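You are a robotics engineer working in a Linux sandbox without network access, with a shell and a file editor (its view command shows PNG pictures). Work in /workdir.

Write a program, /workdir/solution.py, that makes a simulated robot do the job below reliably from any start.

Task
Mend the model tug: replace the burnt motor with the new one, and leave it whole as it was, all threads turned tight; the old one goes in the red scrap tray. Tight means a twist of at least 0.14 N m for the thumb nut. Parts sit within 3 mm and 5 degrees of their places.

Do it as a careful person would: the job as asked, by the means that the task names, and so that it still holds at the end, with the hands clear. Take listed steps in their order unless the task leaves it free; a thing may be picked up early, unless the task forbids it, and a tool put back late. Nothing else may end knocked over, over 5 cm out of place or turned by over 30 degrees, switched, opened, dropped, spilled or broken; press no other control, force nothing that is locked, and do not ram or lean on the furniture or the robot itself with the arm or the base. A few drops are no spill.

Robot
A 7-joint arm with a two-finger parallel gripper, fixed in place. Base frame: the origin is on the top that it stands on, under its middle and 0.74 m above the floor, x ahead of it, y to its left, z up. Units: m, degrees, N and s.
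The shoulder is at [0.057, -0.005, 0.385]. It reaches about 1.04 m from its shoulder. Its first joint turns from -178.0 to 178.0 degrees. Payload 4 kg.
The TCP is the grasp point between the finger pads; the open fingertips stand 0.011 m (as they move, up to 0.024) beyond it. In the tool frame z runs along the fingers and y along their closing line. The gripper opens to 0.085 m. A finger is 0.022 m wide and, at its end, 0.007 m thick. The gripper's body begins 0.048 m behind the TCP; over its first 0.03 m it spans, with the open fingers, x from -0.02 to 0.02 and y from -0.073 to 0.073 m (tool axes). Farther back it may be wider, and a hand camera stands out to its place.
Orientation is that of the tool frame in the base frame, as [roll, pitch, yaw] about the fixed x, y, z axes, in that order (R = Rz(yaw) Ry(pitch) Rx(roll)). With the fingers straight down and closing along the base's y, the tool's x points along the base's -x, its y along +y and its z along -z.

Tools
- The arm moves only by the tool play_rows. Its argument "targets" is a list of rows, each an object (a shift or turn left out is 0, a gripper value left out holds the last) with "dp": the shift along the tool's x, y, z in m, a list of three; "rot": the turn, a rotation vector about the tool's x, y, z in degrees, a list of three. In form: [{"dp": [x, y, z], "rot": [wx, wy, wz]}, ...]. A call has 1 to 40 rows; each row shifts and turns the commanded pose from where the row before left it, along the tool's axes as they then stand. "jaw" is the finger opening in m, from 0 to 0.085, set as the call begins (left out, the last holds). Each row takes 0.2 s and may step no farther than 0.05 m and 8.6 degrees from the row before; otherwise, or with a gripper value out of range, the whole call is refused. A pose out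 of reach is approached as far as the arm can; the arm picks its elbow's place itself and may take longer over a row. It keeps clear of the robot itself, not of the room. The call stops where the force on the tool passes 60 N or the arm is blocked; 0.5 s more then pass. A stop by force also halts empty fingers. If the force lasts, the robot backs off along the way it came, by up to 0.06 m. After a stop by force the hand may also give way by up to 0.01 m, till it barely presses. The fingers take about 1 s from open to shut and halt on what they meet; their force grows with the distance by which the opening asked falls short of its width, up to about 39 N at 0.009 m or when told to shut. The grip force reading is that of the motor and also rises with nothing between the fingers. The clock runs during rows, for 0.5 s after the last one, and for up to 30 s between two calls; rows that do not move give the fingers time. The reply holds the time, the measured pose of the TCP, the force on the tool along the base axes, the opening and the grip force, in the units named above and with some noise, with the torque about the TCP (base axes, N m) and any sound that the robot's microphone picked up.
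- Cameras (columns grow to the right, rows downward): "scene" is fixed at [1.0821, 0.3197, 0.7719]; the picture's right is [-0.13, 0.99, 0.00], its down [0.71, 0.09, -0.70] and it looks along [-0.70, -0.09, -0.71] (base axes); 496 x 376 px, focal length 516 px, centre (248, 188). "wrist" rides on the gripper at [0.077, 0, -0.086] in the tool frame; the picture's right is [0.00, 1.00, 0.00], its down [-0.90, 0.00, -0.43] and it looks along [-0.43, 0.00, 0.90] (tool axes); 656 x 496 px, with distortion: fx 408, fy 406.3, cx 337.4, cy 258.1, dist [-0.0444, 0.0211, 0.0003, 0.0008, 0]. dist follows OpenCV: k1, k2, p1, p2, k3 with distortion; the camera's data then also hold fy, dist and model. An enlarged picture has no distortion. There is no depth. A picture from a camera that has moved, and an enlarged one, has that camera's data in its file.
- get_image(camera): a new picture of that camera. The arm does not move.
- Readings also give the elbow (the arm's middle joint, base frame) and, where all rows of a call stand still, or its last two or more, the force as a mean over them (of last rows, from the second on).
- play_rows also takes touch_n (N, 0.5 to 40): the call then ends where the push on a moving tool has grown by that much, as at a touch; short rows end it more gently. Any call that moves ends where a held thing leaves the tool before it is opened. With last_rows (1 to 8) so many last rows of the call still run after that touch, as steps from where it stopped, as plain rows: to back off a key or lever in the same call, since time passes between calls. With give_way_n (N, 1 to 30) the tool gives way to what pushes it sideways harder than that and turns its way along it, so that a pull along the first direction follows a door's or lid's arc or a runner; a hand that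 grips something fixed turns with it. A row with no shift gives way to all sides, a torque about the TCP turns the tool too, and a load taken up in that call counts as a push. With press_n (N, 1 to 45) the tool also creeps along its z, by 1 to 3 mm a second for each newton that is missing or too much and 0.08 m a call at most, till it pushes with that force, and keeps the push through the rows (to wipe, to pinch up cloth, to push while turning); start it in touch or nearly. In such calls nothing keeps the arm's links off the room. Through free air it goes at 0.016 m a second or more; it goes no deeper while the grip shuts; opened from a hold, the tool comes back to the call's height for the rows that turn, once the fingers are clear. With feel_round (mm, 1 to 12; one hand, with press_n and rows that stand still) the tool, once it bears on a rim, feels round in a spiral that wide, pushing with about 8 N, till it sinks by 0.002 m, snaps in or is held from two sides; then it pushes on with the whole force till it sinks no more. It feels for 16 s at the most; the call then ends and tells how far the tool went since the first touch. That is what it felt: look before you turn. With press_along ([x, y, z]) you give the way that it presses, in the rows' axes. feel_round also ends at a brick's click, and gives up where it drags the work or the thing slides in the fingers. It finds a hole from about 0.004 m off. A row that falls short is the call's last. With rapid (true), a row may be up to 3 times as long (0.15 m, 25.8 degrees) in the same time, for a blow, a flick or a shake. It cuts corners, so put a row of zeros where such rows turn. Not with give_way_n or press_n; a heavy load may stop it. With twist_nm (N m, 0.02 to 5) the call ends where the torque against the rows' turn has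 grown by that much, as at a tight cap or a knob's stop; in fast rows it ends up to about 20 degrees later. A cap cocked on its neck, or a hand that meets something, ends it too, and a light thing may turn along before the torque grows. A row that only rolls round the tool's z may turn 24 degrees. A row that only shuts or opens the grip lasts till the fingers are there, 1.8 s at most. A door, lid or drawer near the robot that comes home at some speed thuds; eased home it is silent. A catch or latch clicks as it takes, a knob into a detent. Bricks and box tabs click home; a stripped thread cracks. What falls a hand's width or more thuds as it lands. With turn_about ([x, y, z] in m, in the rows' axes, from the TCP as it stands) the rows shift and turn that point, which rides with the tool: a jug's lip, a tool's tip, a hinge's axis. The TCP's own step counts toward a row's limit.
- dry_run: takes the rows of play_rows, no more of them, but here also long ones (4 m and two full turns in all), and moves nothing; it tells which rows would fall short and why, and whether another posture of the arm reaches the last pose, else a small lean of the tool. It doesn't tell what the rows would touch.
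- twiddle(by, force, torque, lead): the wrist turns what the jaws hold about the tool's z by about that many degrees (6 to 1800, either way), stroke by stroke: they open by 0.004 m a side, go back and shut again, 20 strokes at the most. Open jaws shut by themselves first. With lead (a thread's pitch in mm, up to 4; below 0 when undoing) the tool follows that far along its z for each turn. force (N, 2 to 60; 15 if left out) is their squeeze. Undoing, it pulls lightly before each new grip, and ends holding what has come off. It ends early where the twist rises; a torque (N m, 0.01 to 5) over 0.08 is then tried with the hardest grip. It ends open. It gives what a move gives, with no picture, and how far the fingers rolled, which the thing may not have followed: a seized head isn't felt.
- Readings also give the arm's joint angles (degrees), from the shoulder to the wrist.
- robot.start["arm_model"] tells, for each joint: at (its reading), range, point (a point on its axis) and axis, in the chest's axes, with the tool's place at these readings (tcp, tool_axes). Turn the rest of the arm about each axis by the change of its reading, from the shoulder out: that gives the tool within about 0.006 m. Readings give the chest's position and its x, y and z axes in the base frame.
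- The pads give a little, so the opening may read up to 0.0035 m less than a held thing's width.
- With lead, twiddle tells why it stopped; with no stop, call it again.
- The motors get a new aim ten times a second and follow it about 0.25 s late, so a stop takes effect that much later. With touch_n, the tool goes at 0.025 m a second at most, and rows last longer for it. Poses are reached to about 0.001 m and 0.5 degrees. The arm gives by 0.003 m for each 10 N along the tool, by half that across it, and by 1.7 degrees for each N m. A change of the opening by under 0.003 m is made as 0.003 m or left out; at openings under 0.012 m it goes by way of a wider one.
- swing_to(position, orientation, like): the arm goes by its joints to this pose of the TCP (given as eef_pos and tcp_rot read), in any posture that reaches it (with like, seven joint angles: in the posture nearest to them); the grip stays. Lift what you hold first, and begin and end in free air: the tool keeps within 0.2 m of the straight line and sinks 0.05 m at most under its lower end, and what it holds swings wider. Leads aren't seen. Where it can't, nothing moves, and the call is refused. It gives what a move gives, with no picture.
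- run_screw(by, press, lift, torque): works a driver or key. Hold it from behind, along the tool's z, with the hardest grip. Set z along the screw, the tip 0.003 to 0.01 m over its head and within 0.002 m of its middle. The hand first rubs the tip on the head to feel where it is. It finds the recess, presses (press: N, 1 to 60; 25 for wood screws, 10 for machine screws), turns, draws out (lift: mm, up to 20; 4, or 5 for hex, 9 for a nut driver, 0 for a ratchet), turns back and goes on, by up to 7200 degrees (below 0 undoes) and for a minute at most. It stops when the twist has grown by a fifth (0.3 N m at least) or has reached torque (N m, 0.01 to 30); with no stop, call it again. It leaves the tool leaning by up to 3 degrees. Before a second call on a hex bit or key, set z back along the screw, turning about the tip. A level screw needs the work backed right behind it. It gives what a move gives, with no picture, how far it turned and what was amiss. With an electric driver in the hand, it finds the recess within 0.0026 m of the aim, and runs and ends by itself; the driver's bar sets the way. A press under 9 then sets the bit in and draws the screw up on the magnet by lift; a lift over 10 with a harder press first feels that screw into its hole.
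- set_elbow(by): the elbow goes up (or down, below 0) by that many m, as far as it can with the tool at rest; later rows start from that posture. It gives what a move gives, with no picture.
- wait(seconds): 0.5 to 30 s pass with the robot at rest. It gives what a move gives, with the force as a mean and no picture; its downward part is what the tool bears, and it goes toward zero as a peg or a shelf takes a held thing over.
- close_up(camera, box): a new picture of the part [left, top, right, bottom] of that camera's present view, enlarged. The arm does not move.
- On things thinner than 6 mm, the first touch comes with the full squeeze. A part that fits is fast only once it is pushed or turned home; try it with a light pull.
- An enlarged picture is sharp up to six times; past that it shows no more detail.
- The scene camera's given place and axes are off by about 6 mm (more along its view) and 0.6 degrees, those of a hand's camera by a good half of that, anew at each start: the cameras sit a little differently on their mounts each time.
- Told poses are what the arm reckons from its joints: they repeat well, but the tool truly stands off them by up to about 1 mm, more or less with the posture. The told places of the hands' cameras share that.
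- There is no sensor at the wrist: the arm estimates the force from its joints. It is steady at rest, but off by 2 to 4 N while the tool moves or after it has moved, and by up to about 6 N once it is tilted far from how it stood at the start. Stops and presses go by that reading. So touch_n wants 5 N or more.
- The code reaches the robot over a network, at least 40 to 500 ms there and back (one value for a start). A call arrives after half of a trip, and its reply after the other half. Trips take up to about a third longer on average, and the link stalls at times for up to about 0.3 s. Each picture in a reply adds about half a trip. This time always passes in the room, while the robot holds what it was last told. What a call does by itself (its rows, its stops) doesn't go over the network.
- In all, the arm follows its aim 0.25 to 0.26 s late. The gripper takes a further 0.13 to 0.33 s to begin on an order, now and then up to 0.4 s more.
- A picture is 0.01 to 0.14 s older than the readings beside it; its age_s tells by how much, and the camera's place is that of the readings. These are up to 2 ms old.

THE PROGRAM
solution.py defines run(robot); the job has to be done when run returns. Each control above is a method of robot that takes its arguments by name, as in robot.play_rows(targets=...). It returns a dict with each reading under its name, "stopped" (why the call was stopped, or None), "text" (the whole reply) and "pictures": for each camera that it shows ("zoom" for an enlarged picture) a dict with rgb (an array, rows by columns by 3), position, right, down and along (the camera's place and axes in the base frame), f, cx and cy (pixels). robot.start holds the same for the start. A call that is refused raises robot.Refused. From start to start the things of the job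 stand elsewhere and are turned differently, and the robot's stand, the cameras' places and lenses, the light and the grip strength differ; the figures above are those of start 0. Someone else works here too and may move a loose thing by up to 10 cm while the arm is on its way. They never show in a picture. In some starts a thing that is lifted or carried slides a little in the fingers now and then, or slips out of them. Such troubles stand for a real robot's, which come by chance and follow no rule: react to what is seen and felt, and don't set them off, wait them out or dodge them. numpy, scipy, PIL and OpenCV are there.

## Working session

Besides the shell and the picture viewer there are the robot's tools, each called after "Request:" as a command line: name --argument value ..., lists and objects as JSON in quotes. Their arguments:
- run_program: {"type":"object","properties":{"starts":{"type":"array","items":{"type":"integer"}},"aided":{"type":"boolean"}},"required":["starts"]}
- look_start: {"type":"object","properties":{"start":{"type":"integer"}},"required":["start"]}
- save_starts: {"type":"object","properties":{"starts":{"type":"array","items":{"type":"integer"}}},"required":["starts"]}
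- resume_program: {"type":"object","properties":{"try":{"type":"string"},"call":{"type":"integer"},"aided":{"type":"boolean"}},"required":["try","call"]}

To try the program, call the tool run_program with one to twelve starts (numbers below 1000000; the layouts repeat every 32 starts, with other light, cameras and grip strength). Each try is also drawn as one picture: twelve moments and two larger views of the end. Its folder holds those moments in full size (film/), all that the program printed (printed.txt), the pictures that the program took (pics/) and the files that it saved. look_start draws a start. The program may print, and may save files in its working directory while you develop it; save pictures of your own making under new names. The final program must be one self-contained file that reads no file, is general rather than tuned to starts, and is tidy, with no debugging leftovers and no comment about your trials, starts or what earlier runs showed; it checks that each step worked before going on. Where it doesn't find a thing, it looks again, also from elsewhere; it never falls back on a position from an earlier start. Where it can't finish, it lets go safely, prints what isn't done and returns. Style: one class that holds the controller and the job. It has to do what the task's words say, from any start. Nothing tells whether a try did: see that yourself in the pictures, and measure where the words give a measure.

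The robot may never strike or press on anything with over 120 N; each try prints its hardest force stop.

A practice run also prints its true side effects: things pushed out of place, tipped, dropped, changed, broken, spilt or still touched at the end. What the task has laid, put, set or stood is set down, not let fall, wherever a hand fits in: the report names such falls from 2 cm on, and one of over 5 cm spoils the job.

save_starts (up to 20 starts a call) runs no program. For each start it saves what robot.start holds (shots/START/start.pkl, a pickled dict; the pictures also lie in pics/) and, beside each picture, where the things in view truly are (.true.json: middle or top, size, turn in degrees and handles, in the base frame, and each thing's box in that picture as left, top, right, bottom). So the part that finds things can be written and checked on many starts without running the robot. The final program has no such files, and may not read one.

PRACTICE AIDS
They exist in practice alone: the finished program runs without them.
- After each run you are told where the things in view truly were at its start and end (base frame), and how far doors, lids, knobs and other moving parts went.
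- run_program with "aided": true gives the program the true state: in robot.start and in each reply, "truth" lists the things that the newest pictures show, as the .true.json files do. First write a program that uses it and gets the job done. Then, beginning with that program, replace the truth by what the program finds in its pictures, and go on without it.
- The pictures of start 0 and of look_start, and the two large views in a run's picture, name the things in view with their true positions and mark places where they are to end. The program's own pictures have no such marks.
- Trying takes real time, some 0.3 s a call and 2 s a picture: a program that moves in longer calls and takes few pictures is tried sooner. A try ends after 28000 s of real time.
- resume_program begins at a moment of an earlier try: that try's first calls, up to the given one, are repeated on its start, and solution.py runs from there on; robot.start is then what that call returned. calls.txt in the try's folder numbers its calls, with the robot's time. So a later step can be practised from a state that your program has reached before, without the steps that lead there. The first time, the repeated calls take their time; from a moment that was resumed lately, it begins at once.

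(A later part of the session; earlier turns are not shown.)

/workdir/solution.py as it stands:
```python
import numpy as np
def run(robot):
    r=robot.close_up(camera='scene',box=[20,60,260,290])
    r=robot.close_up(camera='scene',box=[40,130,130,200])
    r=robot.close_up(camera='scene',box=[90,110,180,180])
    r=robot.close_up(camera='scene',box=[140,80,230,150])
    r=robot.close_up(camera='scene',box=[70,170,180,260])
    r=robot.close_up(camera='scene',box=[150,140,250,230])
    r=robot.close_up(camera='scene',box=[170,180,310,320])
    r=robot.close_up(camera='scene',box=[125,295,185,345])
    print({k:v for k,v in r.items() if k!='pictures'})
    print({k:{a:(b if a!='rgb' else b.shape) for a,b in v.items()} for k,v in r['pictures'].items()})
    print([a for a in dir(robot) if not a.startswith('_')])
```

Request:
run_program --starts '[1]' --aided true

```text
start 1: the program ran to its end; ended at 1 s after 8 calls; force stops 0; side effects: none; picture: runs/004_start1/film.png
truly, at the start (base frame, m): new motor middle [0.319, -0.109, 0.02], turned -37.0 degrees; tug deckhouse middle [0.51, -0.143, 0.102], turned 0.0 degrees; tug wheelhouse middle [0.544, -0.143, 0.143], turned 0.0 degrees; yellow funnel middle [0.48, -0.143, 0.143], turned 0.0 degrees; tug tray top [0.745, -0.093, 0.014], turned 0.0 degrees; leaflet middle [0.545, 0.121, 0.133], turned 0.0 degrees
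truly, at the end (base frame, m): new motor middle [0.319, -0.109, 0.02], turned -37.0 degrees; tug deckhouse middle [0.51, -0.143, 0.102], turned 0.0 degrees; tug wheelhouse middle [0.544, -0.143, 0.143], turned 0.0 degrees; yellow funnel middle [0.48, -0.143, 0.143], turned 0.0 degrees; tug tray top [0.745, -0.093, 0.014], turned 0.0 degrees; leaflet middle [0.545, 0.121, 0.133], turned 0.0 degrees
{'stopped': None, 'text': '7.52 times; it has an f, cx and cy of its own', '7.52 times; it has an f, cx and cy of its own': '', 'truth': [{'name': 'new motor', 'centre': [0.319, -0.109, 0.02], 'size': [0.051, 0.024, 0.02], 'yaw': -37.0, 'tilt': 0, 'foot_top_z': [0.01, 0.03]}, {'name': 'tug deckhouse', 'centre': [0.51, -0.143, 0.102], 'size': [0.127, 0.058, 0.06], 'yaw': 0.0, 'tilt': 0, 'foot_top_z': [0.072, 0.132]}, {'name': 'tug wheelhouse', 'centre': [0.544, -0.143, 0.143], 'size': [0.046, 0.044, 0.04], 'yaw': 0.0, 'tilt': 0, 'foot_top_z': [0.123, 0.163]}, {'name': 'yellow funnel', 'centre': [0.48, -0.143, 0.143], 'size': [0.028, 0.027, 0.04], 'yaw': 0.0, 'tilt': 0, 'foot_top_z': [0.123, 0.163]}, {'name': 'tug tray', 'top': [0.745, -0.093, 0.014], 'size': [0.114, 0.084], 'yaw': 0.0}, {'name': 'leaflet', 'centre': [0.545, 0.121, 0.133], 'size': [0.42, 0.193, 0.265], 'yaw': 0.0, 'tilt': 0, 'foot_top_z': [0.0, 0.265]}]}
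{'zoom': {'position': array([ 0.0285, -0.536 ,  0.6374]), 'right': array([ 0.6251, -0.7805,  0.    ]), 'down': array([-0.4444, -0.3559, -0.8221]), 'along': array([ 0.6417,  0.5139, -0.5693]), 'f': 3431.6, 'cx': 947.4, 'cy': -804.6, 'age_s': 0.11, 'rgb': (376, 496, 3)}}
['Refused', 'start']
```

```bash
cd /workdir; ls -R runs/004_start1; cat runs/004_start1/calls.txt; cat > tools/grid.py <<'E'
import sys, cv2, numpy as np
out=sys.argv[1]; n=int(sys.argv[2]); sc=float(sys.argv[3]); fs=sys.argv[4:]
ims=[cv2.imread(f) for f in fs]
h=max(i.shape[0] for i in ims); w=max(i.shape[1] for i in ims)
o=[]
for f,i in zip(fs,ims):
    c=np.zeros((h,w,3),np.uint8); c[:i.shape[0],:i.shape[1]]=i
    c=cv2.resize(c,None,fx=sc,fy=sc,interpolation=cv2.INTER_CUBIC if sc>1 else cv2.INTER_AREA)
    cv2.putText(c,f.split('/')[-1][:-4],(3,14),0,0.5,(255,0,255),1)
    o.append(c)
while len(o)%n: o.append(np.zeros_like(o[0]))
cv2.imwrite(out,np.vstack([np.hstack(o[i:i+n]) for i in range(0,len(o),n)]))
E
python3 tools/grid.py view/a.png 3 1.3 runs/004_start1/pics/*zoom*.png
```

```text
runs/004_start1:
calls.txt
film
film.png
pics
printed.txt
solution.py

runs/004_start1/film:
00_0s.png
01_0s.png
02_0s.png
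03_0s.png
04_0s.png
05_0s.png
06_1s.png
07_1s.png
08_1s.png
09_1s.png
10_1s.png
11_1s.png

runs/004_start1/pics:
000_scene.json
000_scene.png
000_wrist.json
000_wrist.png
001_zoom.json
001_zoom.png
002_zoom.json
002_zoom.png
003_zoom.json
003_zoom.png
004_zoom.json
004_zoom.png
005_zoom.json
005_zoom.png
006_zoom.json
006_zoom.png
007_zoom.json
007_zoom.png
008_zoom.json
008_zoom.png
1 0.0 s close_up
2 0.1 s close_up
3 0.2 s close_up
4 0.3 s close_up
5 0.4 s close_up
6 0.5 s close_up
7 0.6 s close_up
8 0.7 s close_up
```

View /workdir/view/a.png

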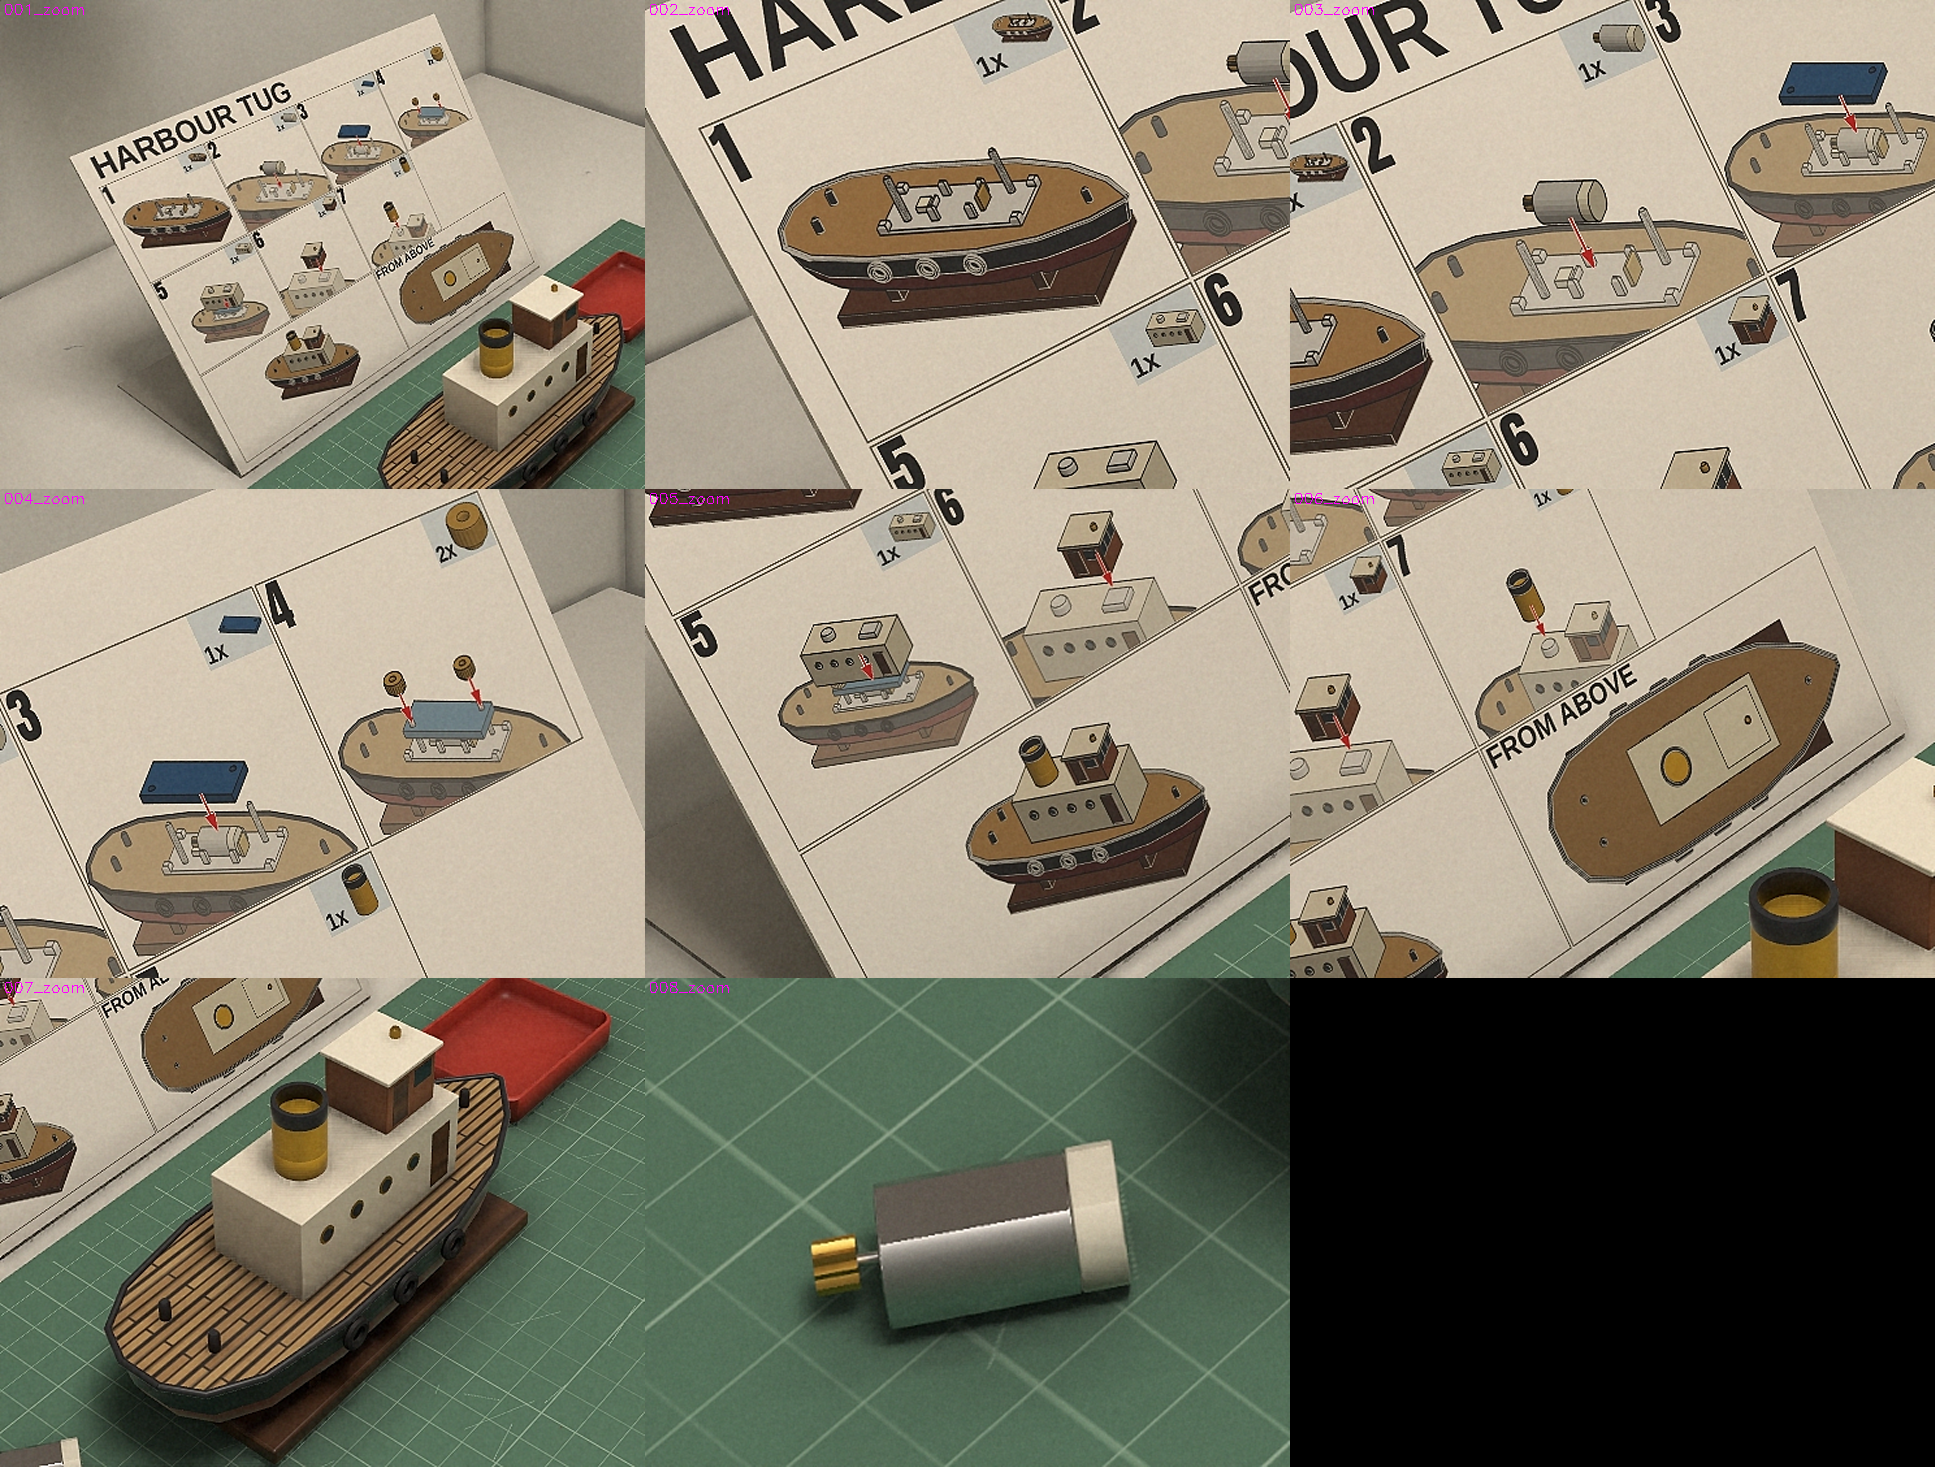

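```bash
cd /workdir; mkdir -p dev; cat > dev/lib.py <<'E'
import numpy as np, cv2, time, json, os
from scipy.spatial.transform import Rotation as Rot
np.set_printoptions(precision=4, suppress=True, linewidth=160)
def down(yaw):
    "tool straight down; camera looks toward heading yaw (deg)"
    return Rot.from_euler('xyz',[180,0,yaw+180],degrees=True).as_matrix()
class Dev:
    def __init__(s,robot):
        s.robot=robot; s.r=robot.start; s.truth={}
        s.note(robot.start)
        if 'eef_pos' not in robot.start: s.note(robot.wait(seconds=0.5))
    def note(s,r):
        if 'eef_pos' in r:
            s.r=r; s.p=np.array(r['eef_pos']); s.R=Rot.from_euler('xyz',r['tcp_rot'],degrees=True).as_matrix()
        for t in r.get('truth',[]) or []: s.truth[t['name']]=t
        return r
    def show(s,tag='',r=None):
        r=r or s.r
        extra={k:v for k,v in r.items() if k not in('text','pictures','truth','t','eef_pos','tcp_rot','wrist_force','moment','opening','grip_force','joint angles','elbow','chest position','chest axes','arm_model') and v is not None}
        print(tag,'t',r['t'],r['eef_pos'],r['tcp_rot'],'F',r['wrist_force'],'M',r['moment'],'o',r['opening'],r['grip_force'],extra or '')
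    def rows(s,p,R,step=0.04,turn=8.0):
        d=np.asarray(p,float)-s.p; w=Rot.from_matrix(s.R.T@R).as_rotvec()
        n=int(max(1,np.ceil(np.linalg.norm(d)/step),np.ceil(np.degrees(np.linalg.norm(w))/turn)))
        out=[]
        for i in range(n):
            Ri=s.R@Rot.from_rotvec(w*i/n).as_matrix()
            out.append({'dp':(Ri.T@d/n).tolist(),'rot':np.degrees(w/n).tolist()})
        return out
    def move(s,p,R=None,step=0.04,turn=8.0,still=0,**kw):
        R=s.R if R is None else R
        rows=s.rows(p,R,step,turn)+[{}]*still
        while rows:
            r=s.note(s.robot.play_rows(targets=rows[:40],**kw)); rows=rows[40:]
            if r['stopped']: break
        return r
    def jaw(s,w,n=1):
        return s.note(s.robot.play_rows(targets=[{}]*n,jaw=w))
    def pic(s,cam='wrist'):
        return s.note(s.robot.get_image(camera=cam))['pictures'][cam]
    def zoom(s,box,cam='wrist'):
        return s.note(s.robot.close_up(camera=cam,box=[int(b) for b in box]))['pictures']['zoom']
    def cam_at(s,eye,target,yaw):
        "tool pose that puts the wrist camera at eye looking at target"
        a=np.asarray(target,float)-eye; a/=np.linalg.norm(a)
        right=np.array([np.sin(np.radians(yaw)),-np.cos(np.radians(yaw)),0.]); right-=a*(right@a); right/=np.linalg.norm(right)
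        dn=np.cross(a,right)
        C=np.array([[0,1,0],[-0.9026,0,-0.4306],[-0.4306,0,0.9026]]).T
        R=np.stack([right,dn,a],1)@C.T
        R=Rot.from_matrix(R).as_matrix()
        return eye-R@np.array([0.077,0,-0.086]),R
E
cat > tools/mk.sh <<'E'
#!/bin/bash
cat /workdir/dev/lib.py - > /workdir/solution.py
E
chmod +x tools/mk.sh
tools/mk.sh <<'E'
def run(robot):
    d=Dev(robot)
    print(os.getcwd(), os.listdir('.'))
    d.show('start')
    r=d.move([0.50,0.0,0.39],down(0)); d.show('a'); print(r['text'], list(r['pictures']))
    d.move([0.51,-0.143,0.30],down(0)); d.show('b')
    d.pic()
    d.move([0.51,-0.143,0.20],down(0)); d.show('c')
    d.pic()
    d.move([0.51,-0.143,0.30],down(0)); d.show('b')
    d.move([0.545,-0.05,0.33],down(90)); d.show('b')
    d.move([0.545,-0.02,0.30],down(90)@Rot.from_euler('y',-20,degrees=True).as_matrix()); d.show('b')
    d.pic()
    for b in ([60,20,260,170],[200,20,400,170],[330,20,530,170],[400,20,600,170]):
        d.zoom(b)
    print(d.truth)
E
```

```text
(no output)
```

Request:
run_program --starts '[1]' --aided true

```text
start 1: the program ran to its end; ended at 10 s after 13 calls; force stops 0; side effects: none; picture: runs/005_start1/film.png
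truly, at the start (base frame, m): new motor middle [0.319, -0.109, 0.02], turned -37.0 degrees; tug deckhouse middle [0.51, -0.143, 0.102], turned 0.0 degrees; tug wheelhouse middle [0.544, -0.143, 0.143], turned 0.0 degrees; yellow funnel middle [0.48, -0.143, 0.143], turned 0.0 degrees; tug tray top [0.745, -0.093, 0.014], turned 0.0 degrees; leaflet middle [0.545, 0.121, 0.133], turned 0.0 degrees
truly, at the end (base frame, m): new motor middle [0.319, -0.109, 0.02], turned -37.0 degrees; tug deckhouse middle [0.51, -0.143, 0.102], turned 0.0 degrees; tug wheelhouse middle [0.544, -0.143, 0.143], turned 0.0 degrees; yellow funnel middle [0.48, -0.143, 0.143], turned 0.0 degrees; tug tray top [0.745, -0.093, 0.014], turned 0.0 degrees; tug hull middle [0.51, -0.143, 0.062], turned 0.0 degrees; leaflet middle [0.545, 0.121, 0.133], turned 0.0 degrees; tug repair board middle [0.51, -0.173, 0.005], turned 0.0 degrees; red scrap tray middle [0.745, -0.093, 0.021], turned 0.0 degrees
t 3.7 [0.5103, -0.1427, 0.2996] [179.8, 0.0, 179.9] F [-0.4, -1.4, 1.0] M [0.07, -0.09, 0.11] o 0.0853 0.1 {"joints allow a turn about the tool's z of": [360.0, -30.0]}
c t 4.9 [0.5106, -0.1428, 0.2001] [-179.7, -0.1, -179.6] F [0.0, -1.2, 0.7] M [0.28, -0.05, 0.11] o 0.0853 0.0 {"joints allow a turn about the tool's z of": [360.0, -30.0]}
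b t 6.3 [0.5092, -0.1431, 0.3008] [180.0, 0.0, 179.9] F [-0.5, -0.6, 0.0] M [0.02, -0.07, 0.04] o 0.0853 0.1 {"joints allow a turn about the tool's z of": [360.0, -30.0]}
b t 8.5 [0.5252, -0.0967, 0.3139] [-180.0, 0.0, -136.9] F [0.0, -1.6, 1.0] M [0.26, -0.1, -0.04] o 0.0853 0.1 {'out of reach, approached as far as the arm can': 'row 7 (row 7: joint 6, 7 at its end (1 is at the shoulder); short by 0.008 m and 7.0 degrees)', "joints allow a turn about the tool's z of": [360.0, 0.0]}
b t 9.2 [0.5249, -0.0939, 0.313] [-179.9, 0.5, -136.4] F [0.3, -1.8, 1.3] M [0.39, -0.19, 0.15] o 0.0853 0.2 {'out of reach, approached as far as the arm can': 'row 1 (row 1: joint 6, 7 at its end (1 is at the shoulder); short by 0.009 m and 7.0 degrees)', "joints allow a turn about the tool's z of": [360.0, 0.0]}
{'new motor': {'name': 'new motor', 'centre': [0.319, -0.109, 0.02], 'size': [0.051, 0.024, 0.02], 'yaw': -37.0, 'tilt': 0, 'foot_top_z': [0.01, 0.03]}, 'tug deckhouse': {'name': 'tug deckhouse', 'centre': [0.51, -0.143, 0.102], 'size': [0.127, 0.058, 0.06], 'yaw': 0.0, 'tilt': 0, 'foot_top_z': [0.072, 0.132]}, 'tug wheelhouse': {'name': 'tug wheelhouse', 'centre': [0.544, -0.143, 0.143], 'size': [0.046, 0.044, 0.04], 'yaw': 0.0, 'tilt': 0, 'foot_top_z': [0.123, 0.163]}, 'yellow funnel': {'name': 'yellow funnel', 'centre': [0.48, -0.143, 0.143], 'size': [0.028, 0.027, 0.04], 'yaw': 0.0, 'tilt': 0, 'foot_top_z': [0.123, 0.163]}, 'tug tray': {'name': 'tug tray', 'top': [0.745, -0.093, 0.014], 'size': [0.114, 0.084], 'yaw': 0.0}, 'leaflet': {'name': 'leaflet', 'centre': [0.545, 0.121, 0.133], 'size': [0.42, 0.193, 0.265], 'yaw': 0.0, 'tilt': 0, 'foot_top_z': [0.0, 0.265]}, 'tug hull': {'name': 'tug hull', 'centre': [0.51, -0.143, 0.062], 'size': [0.29, 0.116, 0.104], 'yaw': 0.0, 'tilt':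 0, 'foot_top_z': [0.01, 0.114]}, 'tug repair board': {'name': 'tug repair board', 'centre': [0.51, -0.173, 0.005], 'size': [0.76, 0.36, 0.01], 'yaw': 0.0, 'tilt': 0, 'foot_top_z': [0.0, 0.01]}, 'red scrap tray': {'name': 'red scrap tray', 'centre': [0.745, -0.093, 0.021], 'size': [0.12, 0.09, 0.022], 'yaw': 0.0, 'tilt': 0, 'foot_top_z': [0.01, 0.032]}}
```

```bash
cd /workdir; head -c 1500 runs/005_start1/printed.txt; ls runs/005_start1/pics;  python3 tools/grid.py view/a.png 2 1 runs/005_start1/pics/00[1-3]*wrist.png
```

```text
/workdir/runs/005_start1 ['.link', 'solution.py', 'printed.txt', 'pics']
start t 0.0 [0.4827, 0.2493, 0.3867] [-180.0, 0.0, 179.9] F [0.2, 0.0, 0.1] M [-0.02, 0.05, -0.02] o 0.0853 0.0 
a t 2.1 [0.5002, -0.0005, 0.3903] [179.9, 0.0, 179.9] F [0.2, -0.3, 2.1] M [0.18, -0.06, 0.1] o 0.0853 0.0 {"joints allow a turn about the tool's z of": [360.0, -50.0]}
t: 2.1
eef_pos: [0.5002, -0.0005, 0.3903]
tcp_rot: [179.9, 0.0, 179.9]
wrist_force: [0.2, -0.3, 2.1]
moment: [0.18, -0.06, 0.1]
opening: 0.0853
grip_force: 0.0
joint angles: [-16.8, 20.9, -23.6, 85.7, 8.4, 75.2, 172.3]
elbow: [0.2001, -0.0479, 0.7789]
joints allow a turn about the tool's z of: [360.0, -50.0]
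chest position: [0.0001, 0.0001, 0.385]
chest axes: [[1.0, -0.0001, 0.0], [0.0001, 1.0, 0.0], [0.0, 0.0, 1.0]] []
b t 3.7 [0.5103, -0.1427, 0.2996] [179.8, 0.0, 179.9] F [-0.4, -1.4, 1.0] M [0.07, -0.09, 0.11] o 0.0853 0.1 {"joints allow a turn about the tool's z of": [360.0, -30.0]}
c t 4.9 [0.5106, -0.1428, 0.2001] [-179.7, -0.1, -179.6] F [0.0, -1.2, 0.7] M [0.28, -0.05, 0.11] o 0.0853 0.0 {"joints allow a turn about the tool's z of": [360.0, -30.0]}
b t 6.3 [0.5092, -0.1431, 0.3008] [180.0, 0.0, 179.9] F [-0.5, -0.6, 0.0] M [0.02, -0.07, 0.04] o 0.0853 0.1 {"joints allow a turn about the tool's z of": [360.0, -30.0]}
b t 8.5 [0.5252, -0.0967, 0.3139] [-180.0, 0.0, -136.9] F [0.0, -1.6, 1.0] M [0.26, -0.1, -0.04] o 0.0853 0.1 {'out of reach, approached as far as the arm can': 'row 7 (row 7: joint 6, 7 at its end (1 is at000_scene.json
000_scene.png
000_wrist.json
000_wrist.png
003_wrist.json
003_wrist.png
005_wrist.json
005_wrist.png
010_wrist.json
010_wrist.png
011_zoom.json
011_zoom.png
012_zoom.json
012_zoom.png
013_zoom.json
013_zoom.png
014_zoom.json
014_zoom.png
```

View /workdir/view/a.png

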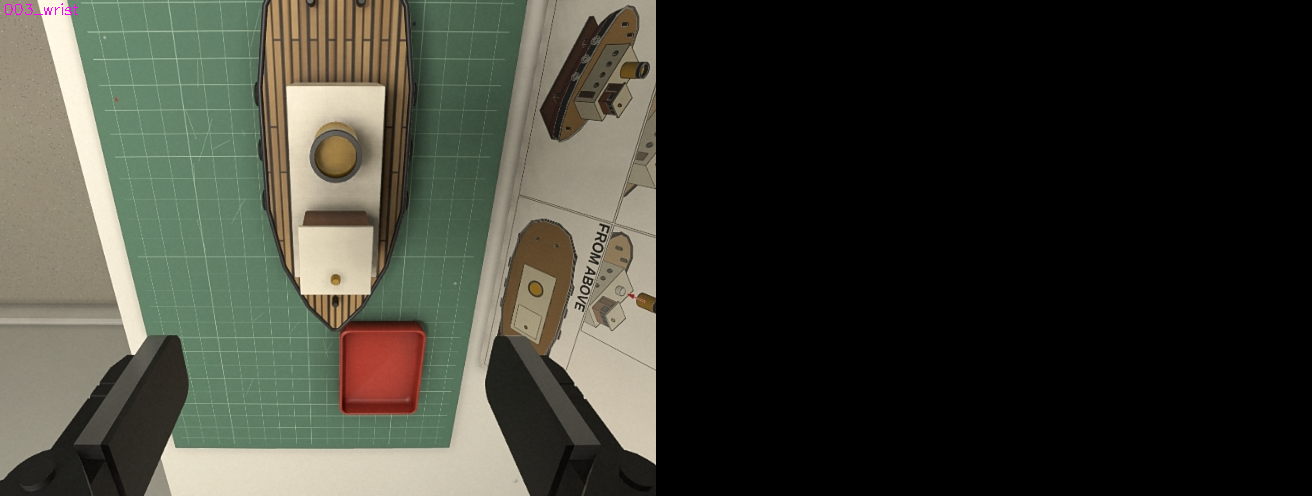

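```bash
cd /workdir; python3 - <<'E'
s=open('dev/lib.py').read()
s=s.replace('''    "tool straight down; camera looks toward heading yaw (deg)"
    return Rot.from_euler('xyz',[180,0,yaw+180],degrees=True).as_matrix()''','''    "tool straight down; tool x toward heading yaw (deg)"
    return Rot.from_euler('xyz',[180,0,yaw],degrees=True).as_matrix()''')
s=s.replace("'arm_model') and v","'arm_model',\"joints allow a turn about the tool's z of\") and v")
s+='''    def frame(s,x,y,yaw):
        s.o=np.array([x,y,0.]); s.yaw=yaw; s.T=Rot.from_euler('z',yaw,degrees=True).as_matrix()
    def W(s,x,y,z): return s.o+s.T@np.array([x,y,z])
    def L(s,p): return s.T.T@(np.array(p)-s.o)
    def go(s,x,y,z,a=0,tilt=0,fix=0,**kw):
        R=down(s.yaw+a)@Rot.from_euler('y',tilt,degrees=True).as_matrix()
        r=s.move(s.W(x,y,z),R,**kw)
        for i in range(fix): r=s.move(s.W(x,y,z),R)
        return r
    def home(s,z=0.33):
        j7=s.r['joint angles'][6]; y0=np.degrees(np.arctan2(s.R[1,0],s.R[0,0]))
        az0=np.degrees(np.arctan2(s.p[1],s.p[0])); az=np.degrees(np.arctan2(s.o[1],s.o[0]))
        want=-j7+(az-az0+180)%360-180
        dy=s.yaw-y0; dy+=360*round((want-dy)/360)
        p0=s.p.copy(); p1=s.W(0,0,z)
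        for k in (1/3,2/3,1): s.move(p0+(p1-p0)*k,down(y0+dy*k))
    def tr(s,*names):
        for n,t in s.truth.items():
            if not names or any(k in n for k in names):
                print('   ',n,s.L(t.get('centre',t.get('top'))),t['size'],'yaw',t['yaw']-s.yaw,'tilt',t.get('tilt'),t.get('foot_top_z'),{k:v for k,v in t.items() if k not in('name','centre','top','size','yaw','tilt','foot_top_z','box')} or '')
'''
open('dev/lib.py','w').write(s)
E
tools/mk.sh <<'E'
def run(robot):
    d=Dev(robot); d.frame(0.51,-0.143,0)
    d.home(); d.show('home'); print(d.r['joint angles'])
    d.pic()
    d.go(0,0,0.21,fix=1); d.show('above'); d.pic()
    d.go(0,0,0.125,fix=1,step=0.02); d.show('at'); d.pic(); d.pic('scene')
    d.jaw(0.05,5); d.show('grip'); d.pic()
    for i in range(6):
        d.move(d.p+[0,0,0.003],still=2); d.show('lift')
    d.pic(); d.pic('scene'); d.tr()
    d.go(0,0,0.20,step=0.015); d.show('up');d.pic(); d.pic('scene'); d.tr()
E
```

```text
(no output)
```

Request:
run_program --starts '[1]' --aided true

```text
start 1: the program ran to its end; ended at 23 s after 24 calls; force stops 0; side effects: tug house is still touched; picture: runs/006_start1/film.png
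truly, at the start (base frame, m): new motor middle [0.319, -0.109, 0.02], turned -37.0 degrees; tug deckhouse middle [0.51, -0.143, 0.102], turned 0.0 degrees; tug wheelhouse middle [0.544, -0.143, 0.143], turned 0.0 degrees; yellow funnel middle [0.48, -0.143, 0.143], turned 0.0 degrees; tug tray top [0.745, -0.093, 0.014], turned 0.0 degrees; leaflet middle [0.545, 0.121, 0.133], turned 0.0 degrees
truly, at the end (base frame, m): new motor middle [0.319, -0.109, 0.02], turned -37.0 degrees; blue motor clamp middle [0.51, -0.143, 0.099], turned 0.0 degrees; tug deckhouse middle [0.51, -0.143, 0.177], turned 0.0 degrees; tug wheelhouse middle [0.544, -0.143, 0.218], turned 0.0 degrees; yellow funnel middle [0.48, -0.143, 0.218], turned 0.0 degrees; thumb nut middle [0.47, -0.156, 0.11], turned 0.0 degrees; tug tray top [0.745, -0.093, 0.014], turned 0.0 degrees; tug hull middle [0.51, -0.143, 0.062], turned 0.0 degrees; tug repair board middle [0.51, -0.173, 0.005], turned 0.0 degrees; leaflet middle [0.545, 0.121, 0.133], turned 0.0 degrees; red scrap tray middle [0.745, -0.093, 0.021], turned 0.0 degrees
0.058 40.9 {'mean force': [0.53, -0.01, -0.34]}
lift t 17.1 [0.51, -0.1437, 0.1341] [-179.7, 0.0, 0.2] F [-0.2, -0.2, 0.6] M [0.12, -0.09, -0.03] o 0.058 40.8 {'mean force': [-0.18, -0.17, 0.62]}
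lift t 18.3 [0.5098, -0.1435, 0.1374] [-179.7, 0.0, 0.2] F [-0.4, -0.7, -0.2] M [0.23, 0.0, -0.1] o 0.058 41.0 {'mean force': [-0.37, -0.69, -0.01]}
lift t 19.5 [0.5098, -0.1437, 0.14] [-179.7, 0.0, 0.2] F [-0.2, -0.3, 0.0] M [0.18, -0.06, -0.25] o 0.058 40.5 {'mean force': [-0.19, -0.28, 0.19]}
lift t 20.6 [0.51, -0.1437, 0.1436] [-179.7, 0.0, 0.2] F [-0.3, -0.2, 0.1] M [0.15, -0.11, -0.17] o 0.058 41.1 {'mean force': [-0.34, -0.26, 0.28]}
    new motor [-0.191  0.034  0.02 ] [0.051, 0.024, 0.02] yaw -37.0 tilt 0 [0.01, 0.03] 
    tug deckhouse [ 0.    -0.001  0.12 ] [0.127, 0.058, 0.06] yaw 0.0 tilt 0 [0.09, 0.15] 
    tug wheelhouse [ 0.034 -0.001  0.161] [0.046, 0.044, 0.04] yaw 0.0 tilt 0 [0.141, 0.181] 
    yellow funnel [-0.03  -0.001  0.161] [0.028, 0.027, 0.04] yaw 0.0 tilt 0 [0.141, 0.181] 
    tug tray [0.235 0.05  0.014] [0.114, 0.084] yaw 0.0 tilt None None 
    leaflet [0.035 0.264 0.133] [0.42, 0.193, 0.265] yaw 0.0 tilt 0 [0.0, 0.265] 
    tug hull [0.    0.    0.062] [0.29, 0.116, 0.104] yaw 0.0 tilt 0 [0.01, 0.114] 
    tug repair board [ 0.    -0.03   0.005] [0.76, 0.36, 0.01] yaw 0.0 tilt 0 [0.0, 0.01] 
    red scrap tray [0.235 0.05  0.021] [0.12, 0.09, 0.022] yaw 0.0 tilt 0 [0.01, 0.032] 
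up t 22.3 [0.5101, -0.1429, 0.2001] [-179.7, 0.0, 0.1] F [-0.2, -0.5, 0.6] M [0.04, -0.17, -0.2] o 0.058 40.5 
    new motor [-0.191  0.034  0.02 ] [0.051, 0.024, 0.02] yaw -37.0 tilt 0 [0.01, 0.03] 
    tug deckhouse [0.    0.    0.177] [0.127, 0.058, 0.06] yaw 0.0 tilt 0 [0.147, 0.207] 
    tug wheelhouse [0.034 0.    0.218] [0.046, 0.044, 0.04] yaw 0.0 tilt 0 [0.198, 0.238] 
    yellow funnel [-0.03   0.     0.218] [0.028, 0.027, 0.04] yaw 0.0 tilt 0 [0.198, 0.238] 
    tug tray [0.235 0.05  0.014] [0.114, 0.084] yaw 0.0 tilt None None 
    leaflet [0.035 0.264 0.133] [0.42, 0.193, 0.265] yaw 0.0 tilt 0 [0.0, 0.265] 
    tug hull [0.    0.    0.062] [0.29, 0.116, 0.104] yaw 0.0 tilt 0 [0.01, 0.114] 
    tug repair board [ 0.    -0.03   0.005] [0.76, 0.36, 0.01] yaw 0.0 tilt 0 [0.0, 0.01] 
    red scrap tray [0.235 0.05  0.021] [0.12, 0.09, 0.022] yaw 0.0 tilt 0 [0.01, 0.032] 
    blue motor clamp [0.    0.    0.099] [0.1, 0.044, 0.008] yaw 0.0 tilt 0 [0.095, 0.103] 
    thumb nut [-0.04  -0.013  0.11 ] [0.022, 0.022, 0.014] yaw 0.0 tilt 0 [0.103, 0.117]
```

```bash
cd /workdir; head -9 runs/006_start1/printed.txt; cat runs/006_start1/calls.txt | tr '\n' ';'; python3 tools/grid.py view/a.png 3 0.8 $(ls runs/006_start1/pics/*.png | tail -n +3)
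```

```text
home t 6.5 [0.5111, -0.1428, 0.3298] [-179.7, -0.2, 0.4] F [0.0, -0.5, -0.2] M [0.08, 0.13, 0.07] o 0.0853 0.1 
[-5.0, 26.3, 19.4, 87.9, -9.5, 67.3, 26.7]
above t 8.5 [0.5106, -0.1431, 0.2105] [179.8, 0.0, -0.1] F [0.5, -0.3, 0.9] M [0.1, -0.15, 0.05] o 0.0853 0.0 
at t 11.0 [0.5099, -0.1429, 0.125] [-179.6, 0.0, 0.1] F [1.0, -1.5, 2.2] M [0.28, -0.01, -0.02] o 0.0853 0.0 
grip t 13.6 [0.5098, -0.1429, 0.1252] [-179.7, -0.1, 0.2] F [0.7, -1.5, 2.8] M [0.41, -0.03, -0.03] o 0.058 40.9 {'mean force': [0.54, -1.07, 1.94]}
lift t 14.8 [0.5096, -0.1429, 0.1278] [-179.7, 0.0, 0.2] F [1.0, -0.3, 0.2] M [0.1, 0.18, 0.09] o 0.058 40.6 {'mean force': [0.91, -0.32, 0.53]}
lift t 16.0 [0.51, -0.143, 0.131] [-179.7, 0.0, 0.2] F [0.6, 0.1, -0.5] M [0.13, 0.07, -0.02] o 0.058 40.9 {'mean force': [0.53, -0.01, -0.34]}
lift t 17.1 [0.51, -0.1437, 0.1341] [-179.7, 0.0, 0.2] F [-0.2, -0.2, 0.6] M [0.12, -0.09, -0.03] o 0.058 40.8 {'mean force': [-0.18, -0.17, 0.62]}
lift t 18.3 [0.5098, -0.1435, 0.1374] [-179.7, 0.0, 0.2] F [-0.4, -0.7, -0.2] M [0.23, 0.0, -0.1] o 0.058 41.0 {'mean force': [-0.37, -0.69, -0.01]}
1 2.1 s play_rows;2 4.3 s play_rows;3 6.5 s play_rows;4 6.5 s get_image;5 7.7 s play_rows;6 8.5 s play_rows;7 8.5 s get_image;8 10.1 s play_rows;9 11.0 s play_rows;10 11.1 s get_image;11 11.2 s get_image;12 13.6 s play_rows;13 13.6 s get_image;14 14.8 s play_rows;15 16.0 s play_rows;16 17.1 s play_rows;17 18.3 s play_rows;18 19.5 s play_rows;19 20.6 s play_rows;20 20.7 s get_image;21 20.8 s get_image;22 22.3 s play_rows;23 22.4 s get_image;24 22.5 s get_image;
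```

View /workdir/view/a.png

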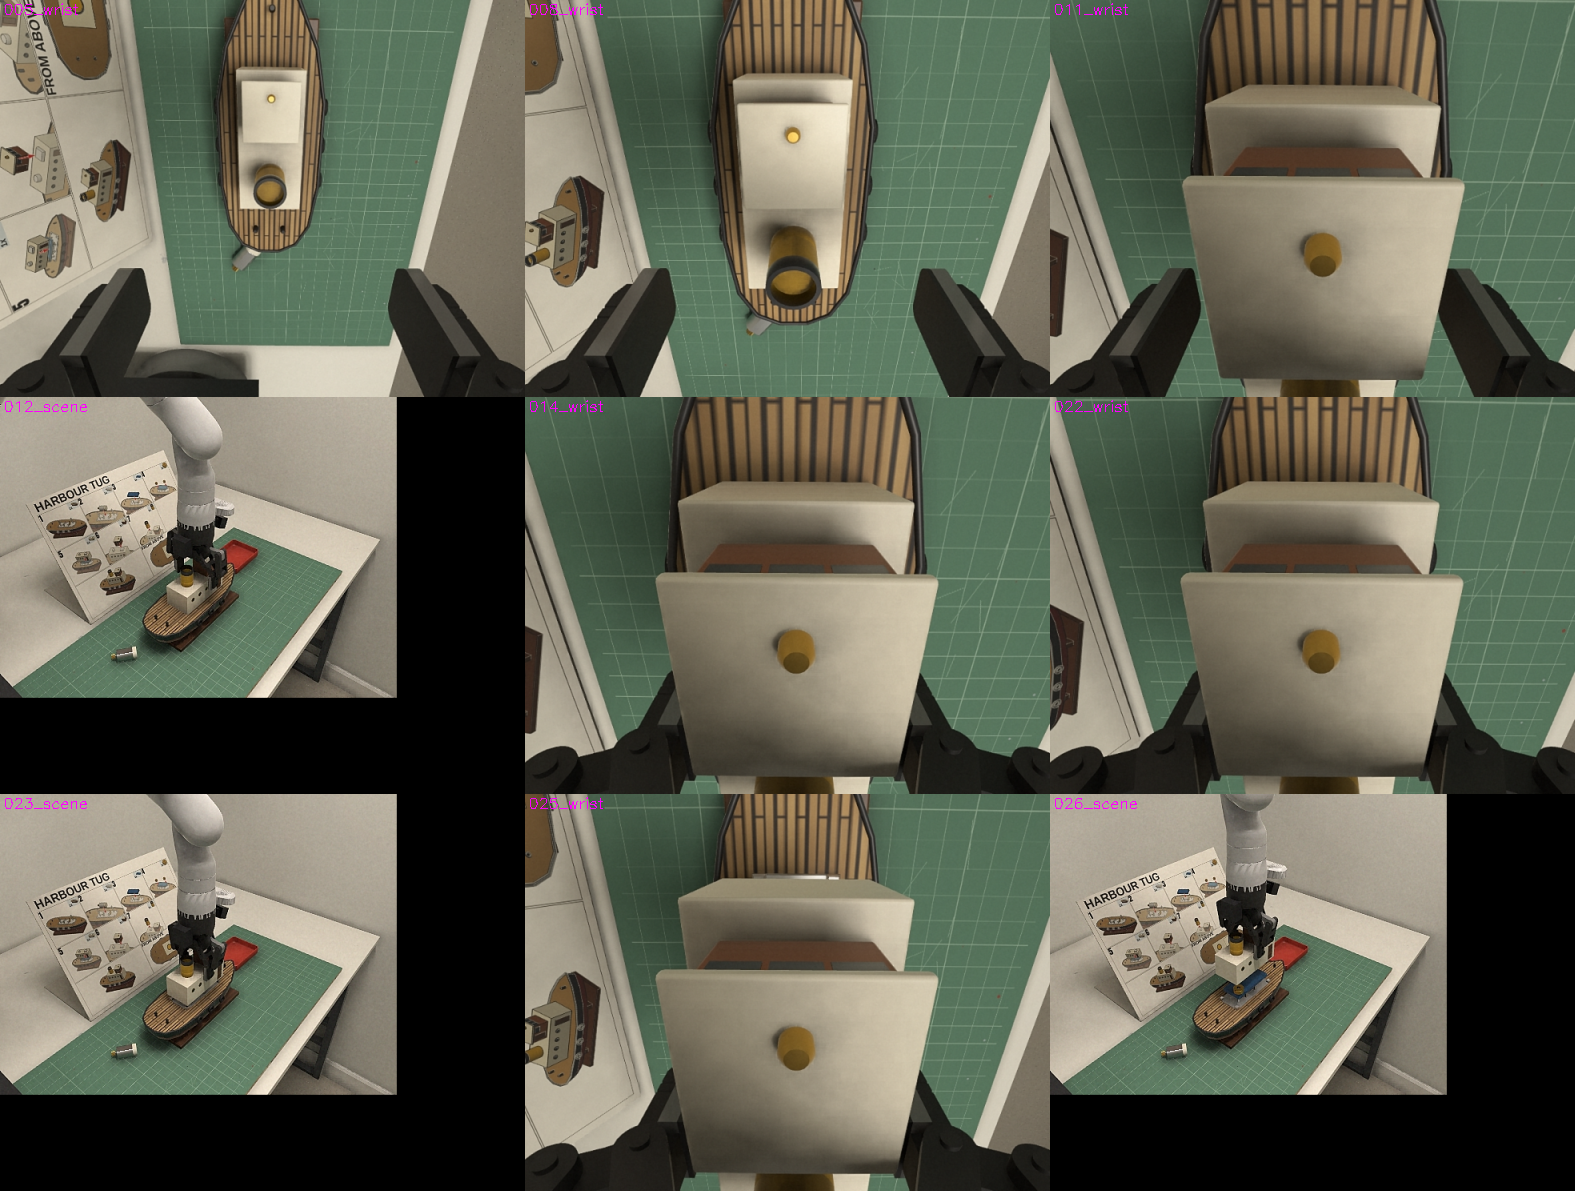

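```bash
cd /workdir; tools/mk.sh <<'E'
def run(robot):
    d=Dev(robot); d.frame(0.51,-0.143,0)
    d.go(0.13,-0.15,0.20); d.go(0.13,-0.15,0.075,step=0.025); d.show('pre')
    d.go(0.13,-0.15,0.055,step=0.004,touch_n=5); d.show('touch')
    d.jaw(0.085,3); d.go(0.13,-0.15,0.20); d.pic(); 
    d.go(0,0,0.20,fix=1); d.pic()
    d.go(-0.03,0,0.15,fix=1); d.pic(); d.tr()
    d.zoom([230,40,450,206]); d.zoom([230,170,450,336])
    d.go(0,0,0.20); d.go(0,-0.02,0.16,a=-90,tilt=20); d.show('side'); d.pic(); d.zoom([170,120,500,370]); d.tr('nut','motor')
    d.go(0,0,0.20,a=-90); d.go(0,0,0.20)
E
```

```text
(no output)
```

Request:
resume_program --try "runs/006_start1" --call 22 --aided true

```text
start 1: the program ran to its end; ended at 45 s after 20 calls; force stops 0; side effects: none; picture: runs/007_start1/film.png
truly, at the start (base frame, m): new motor middle [0.319, -0.109, 0.02], turned -37.0 degrees; tug deckhouse middle [0.51, -0.143, 0.102], turned 0.0 degrees; tug wheelhouse middle [0.544, -0.143, 0.143], turned 0.0 degrees; yellow funnel middle [0.48, -0.143, 0.143], turned 0.0 degrees; tug tray top [0.745, -0.093, 0.014], turned 0.0 degrees; leaflet middle [0.545, 0.121, 0.133], turned 0.0 degrees
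truly, at the end (base frame, m): new motor middle [0.319, -0.109, 0.02], turned -37.0 degrees; blue motor clamp middle [0.51, -0.143, 0.099], turned 0.0 degrees; tug deckhouse middle [0.64, -0.294, 0.04], turned 0.0 degrees; tug wheelhouse middle [0.674, -0.294, 0.081], turned 0.0 degrees; yellow funnel middle [0.61, -0.293, 0.081], turned 0.0 degrees; thumb nut middle [0.47, -0.156, 0.11], turned 0.0 degrees; thumb nut middle [0.55, -0.13, 0.11], turned 0.0 degrees; tug tray top [0.745, -0.093, 0.014], turned 0.0 degrees; tug hull middle [0.51, -0.143, 0.062], turned 0.0 degrees; tug repair board middle [0.51, -0.173, 0.005], turned 0.0 degrees; leaflet middle [0.545, 0.121, 0.133], turned 0.0 degrees; red scrap tray middle [0.745, -0.093, 0.021], turned 0.0 degrees
pre t 27.1 [0.6399, -0.2931, 0.0746] [179.8, 0.0, -0.3] F [-0.3, -0.4, 0.1] M [0.17, -0.28, 0.04] o 0.058 40.7 
touch t 28.8 [0.6401, -0.2935, 0.0632] [-179.9, 0.0, 0.0] F [-0.1, -1.6, 1.5] M [0.4, -0.16, 0.03] o 0.058 40.9 {'stopped': "stopped in row 5: the force on the tool changed by as much as was asked; the commanded pose now lies on the row's line, as far along as the tool got", 'stopped in row 5': "the force on the tool changed by as much as was asked; the commanded pose now lies on the row's line, as far along as the tool got"}
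    new motor [-0.191  0.034  0.02 ] [0.051, 0.024, 0.02] yaw -37.0 tilt 0 [0.01, 0.03] 
    tug deckhouse [ 0.13  -0.151  0.04 ] [0.127, 0.058, 0.06] yaw 0.0 tilt 0 [0.01, 0.07] 
    tug wheelhouse [ 0.164 -0.151  0.081] [0.046, 0.044, 0.04] yaw 0.0 tilt 0 [0.061, 0.101] 
    yellow funnel [ 0.1   -0.15   0.081] [0.028, 0.027, 0.04] yaw 0.0 tilt 0 [0.061, 0.101] 
    tug tray [0.235 0.05  0.014] [0.114, 0.084] yaw 0.0 tilt None None 
    tug hull [0.    0.    0.062] [0.29, 0.116, 0.104] yaw 0.0 tilt 0 [0.01, 0.114] 
    tug repair board [ 0.    -0.03   0.005] [0.76, 0.36, 0.01] yaw 0.0 tilt 0 [0.0, 0.01] 
    leaflet [0.035 0.264 0.133] [0.42, 0.193, 0.265] yaw 0.0 tilt 0 [0.0, 0.265] 
    red scrap tray [0.235 0.05  0.021] [0.12, 0.09, 0.022] yaw 0.0 tilt 0 [0.01, 0.032] 
    blue motor clamp [0.    0.    0.099] [0.1, 0.044, 0.008] yaw 0.0 tilt 0 [0.095, 0.103] 
    thumb nut [0.04  0.013 0.11 ] [0.022, 0.022, 0.014] yaw 0.0 tilt 0 [0.103, 0.117] 
side t 40.5 [0.5096, -0.1626, 0.1601] [-180.0, -20.0, -89.9] F [-0.7, -1.1, 0.9] M [0.09, -0.03, -0.08] o 0.0853 0.0 
    new motor [-0.191  0.034  0.02 ] [0.051, 0.024, 0.02] yaw -37.0 tilt 0 [0.01, 0.03] 
    blue motor clamp [0.    0.    0.099] [0.1, 0.044, 0.008] yaw 0.0 tilt 0 [0.095, 0.103] 
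    thumb nut [0.04  0.013 0.11 ] [0.022, 0.022, 0.014] yaw 0.0 tilt 0 [0.103, 0.117]
```

```bash
cd /workdir; cat runs/007_start1/calls.txt | tail -n +22| tr '\n' ';'; ls runs/007_start1/pics/*.png;  python3 tools/grid.py view/a.png 3 1 $(ls runs/007_start1/pics/*.png | tail -n 6)
```

```text
22 22.3 s play_rows;23 24.6 s play_rows;24 27.1 s play_rows;25 28.8 s play_rows;26 30.6 s play_rows;27 31.9 s play_rows;28 32.0 s get_image;29 33.7 s play_rows;30 34.5 s play_rows;31 34.6 s get_image;32 35.5 s play_rows;33 36.3 s play_rows;34 36.4 s get_image;35 36.5 s close_up;36 36.5 s close_up;37 37.5 s play_rows;38 40.5 s play_rows;39 40.6 s get_image;40 40.7 s close_up;41 41.9 s play_rows;42 44.8 s play_rows;runs/007_start1/pics/034_wrist.png
runs/007_start1/pics/037_wrist.png
runs/007_start1/pics/041_wrist.png
runs/007_start1/pics/042_zoom.png
runs/007_start1/pics/043_zoom.png
runs/007_start1/pics/046_wrist.png
runs/007_start1/pics/047_zoom.png
```

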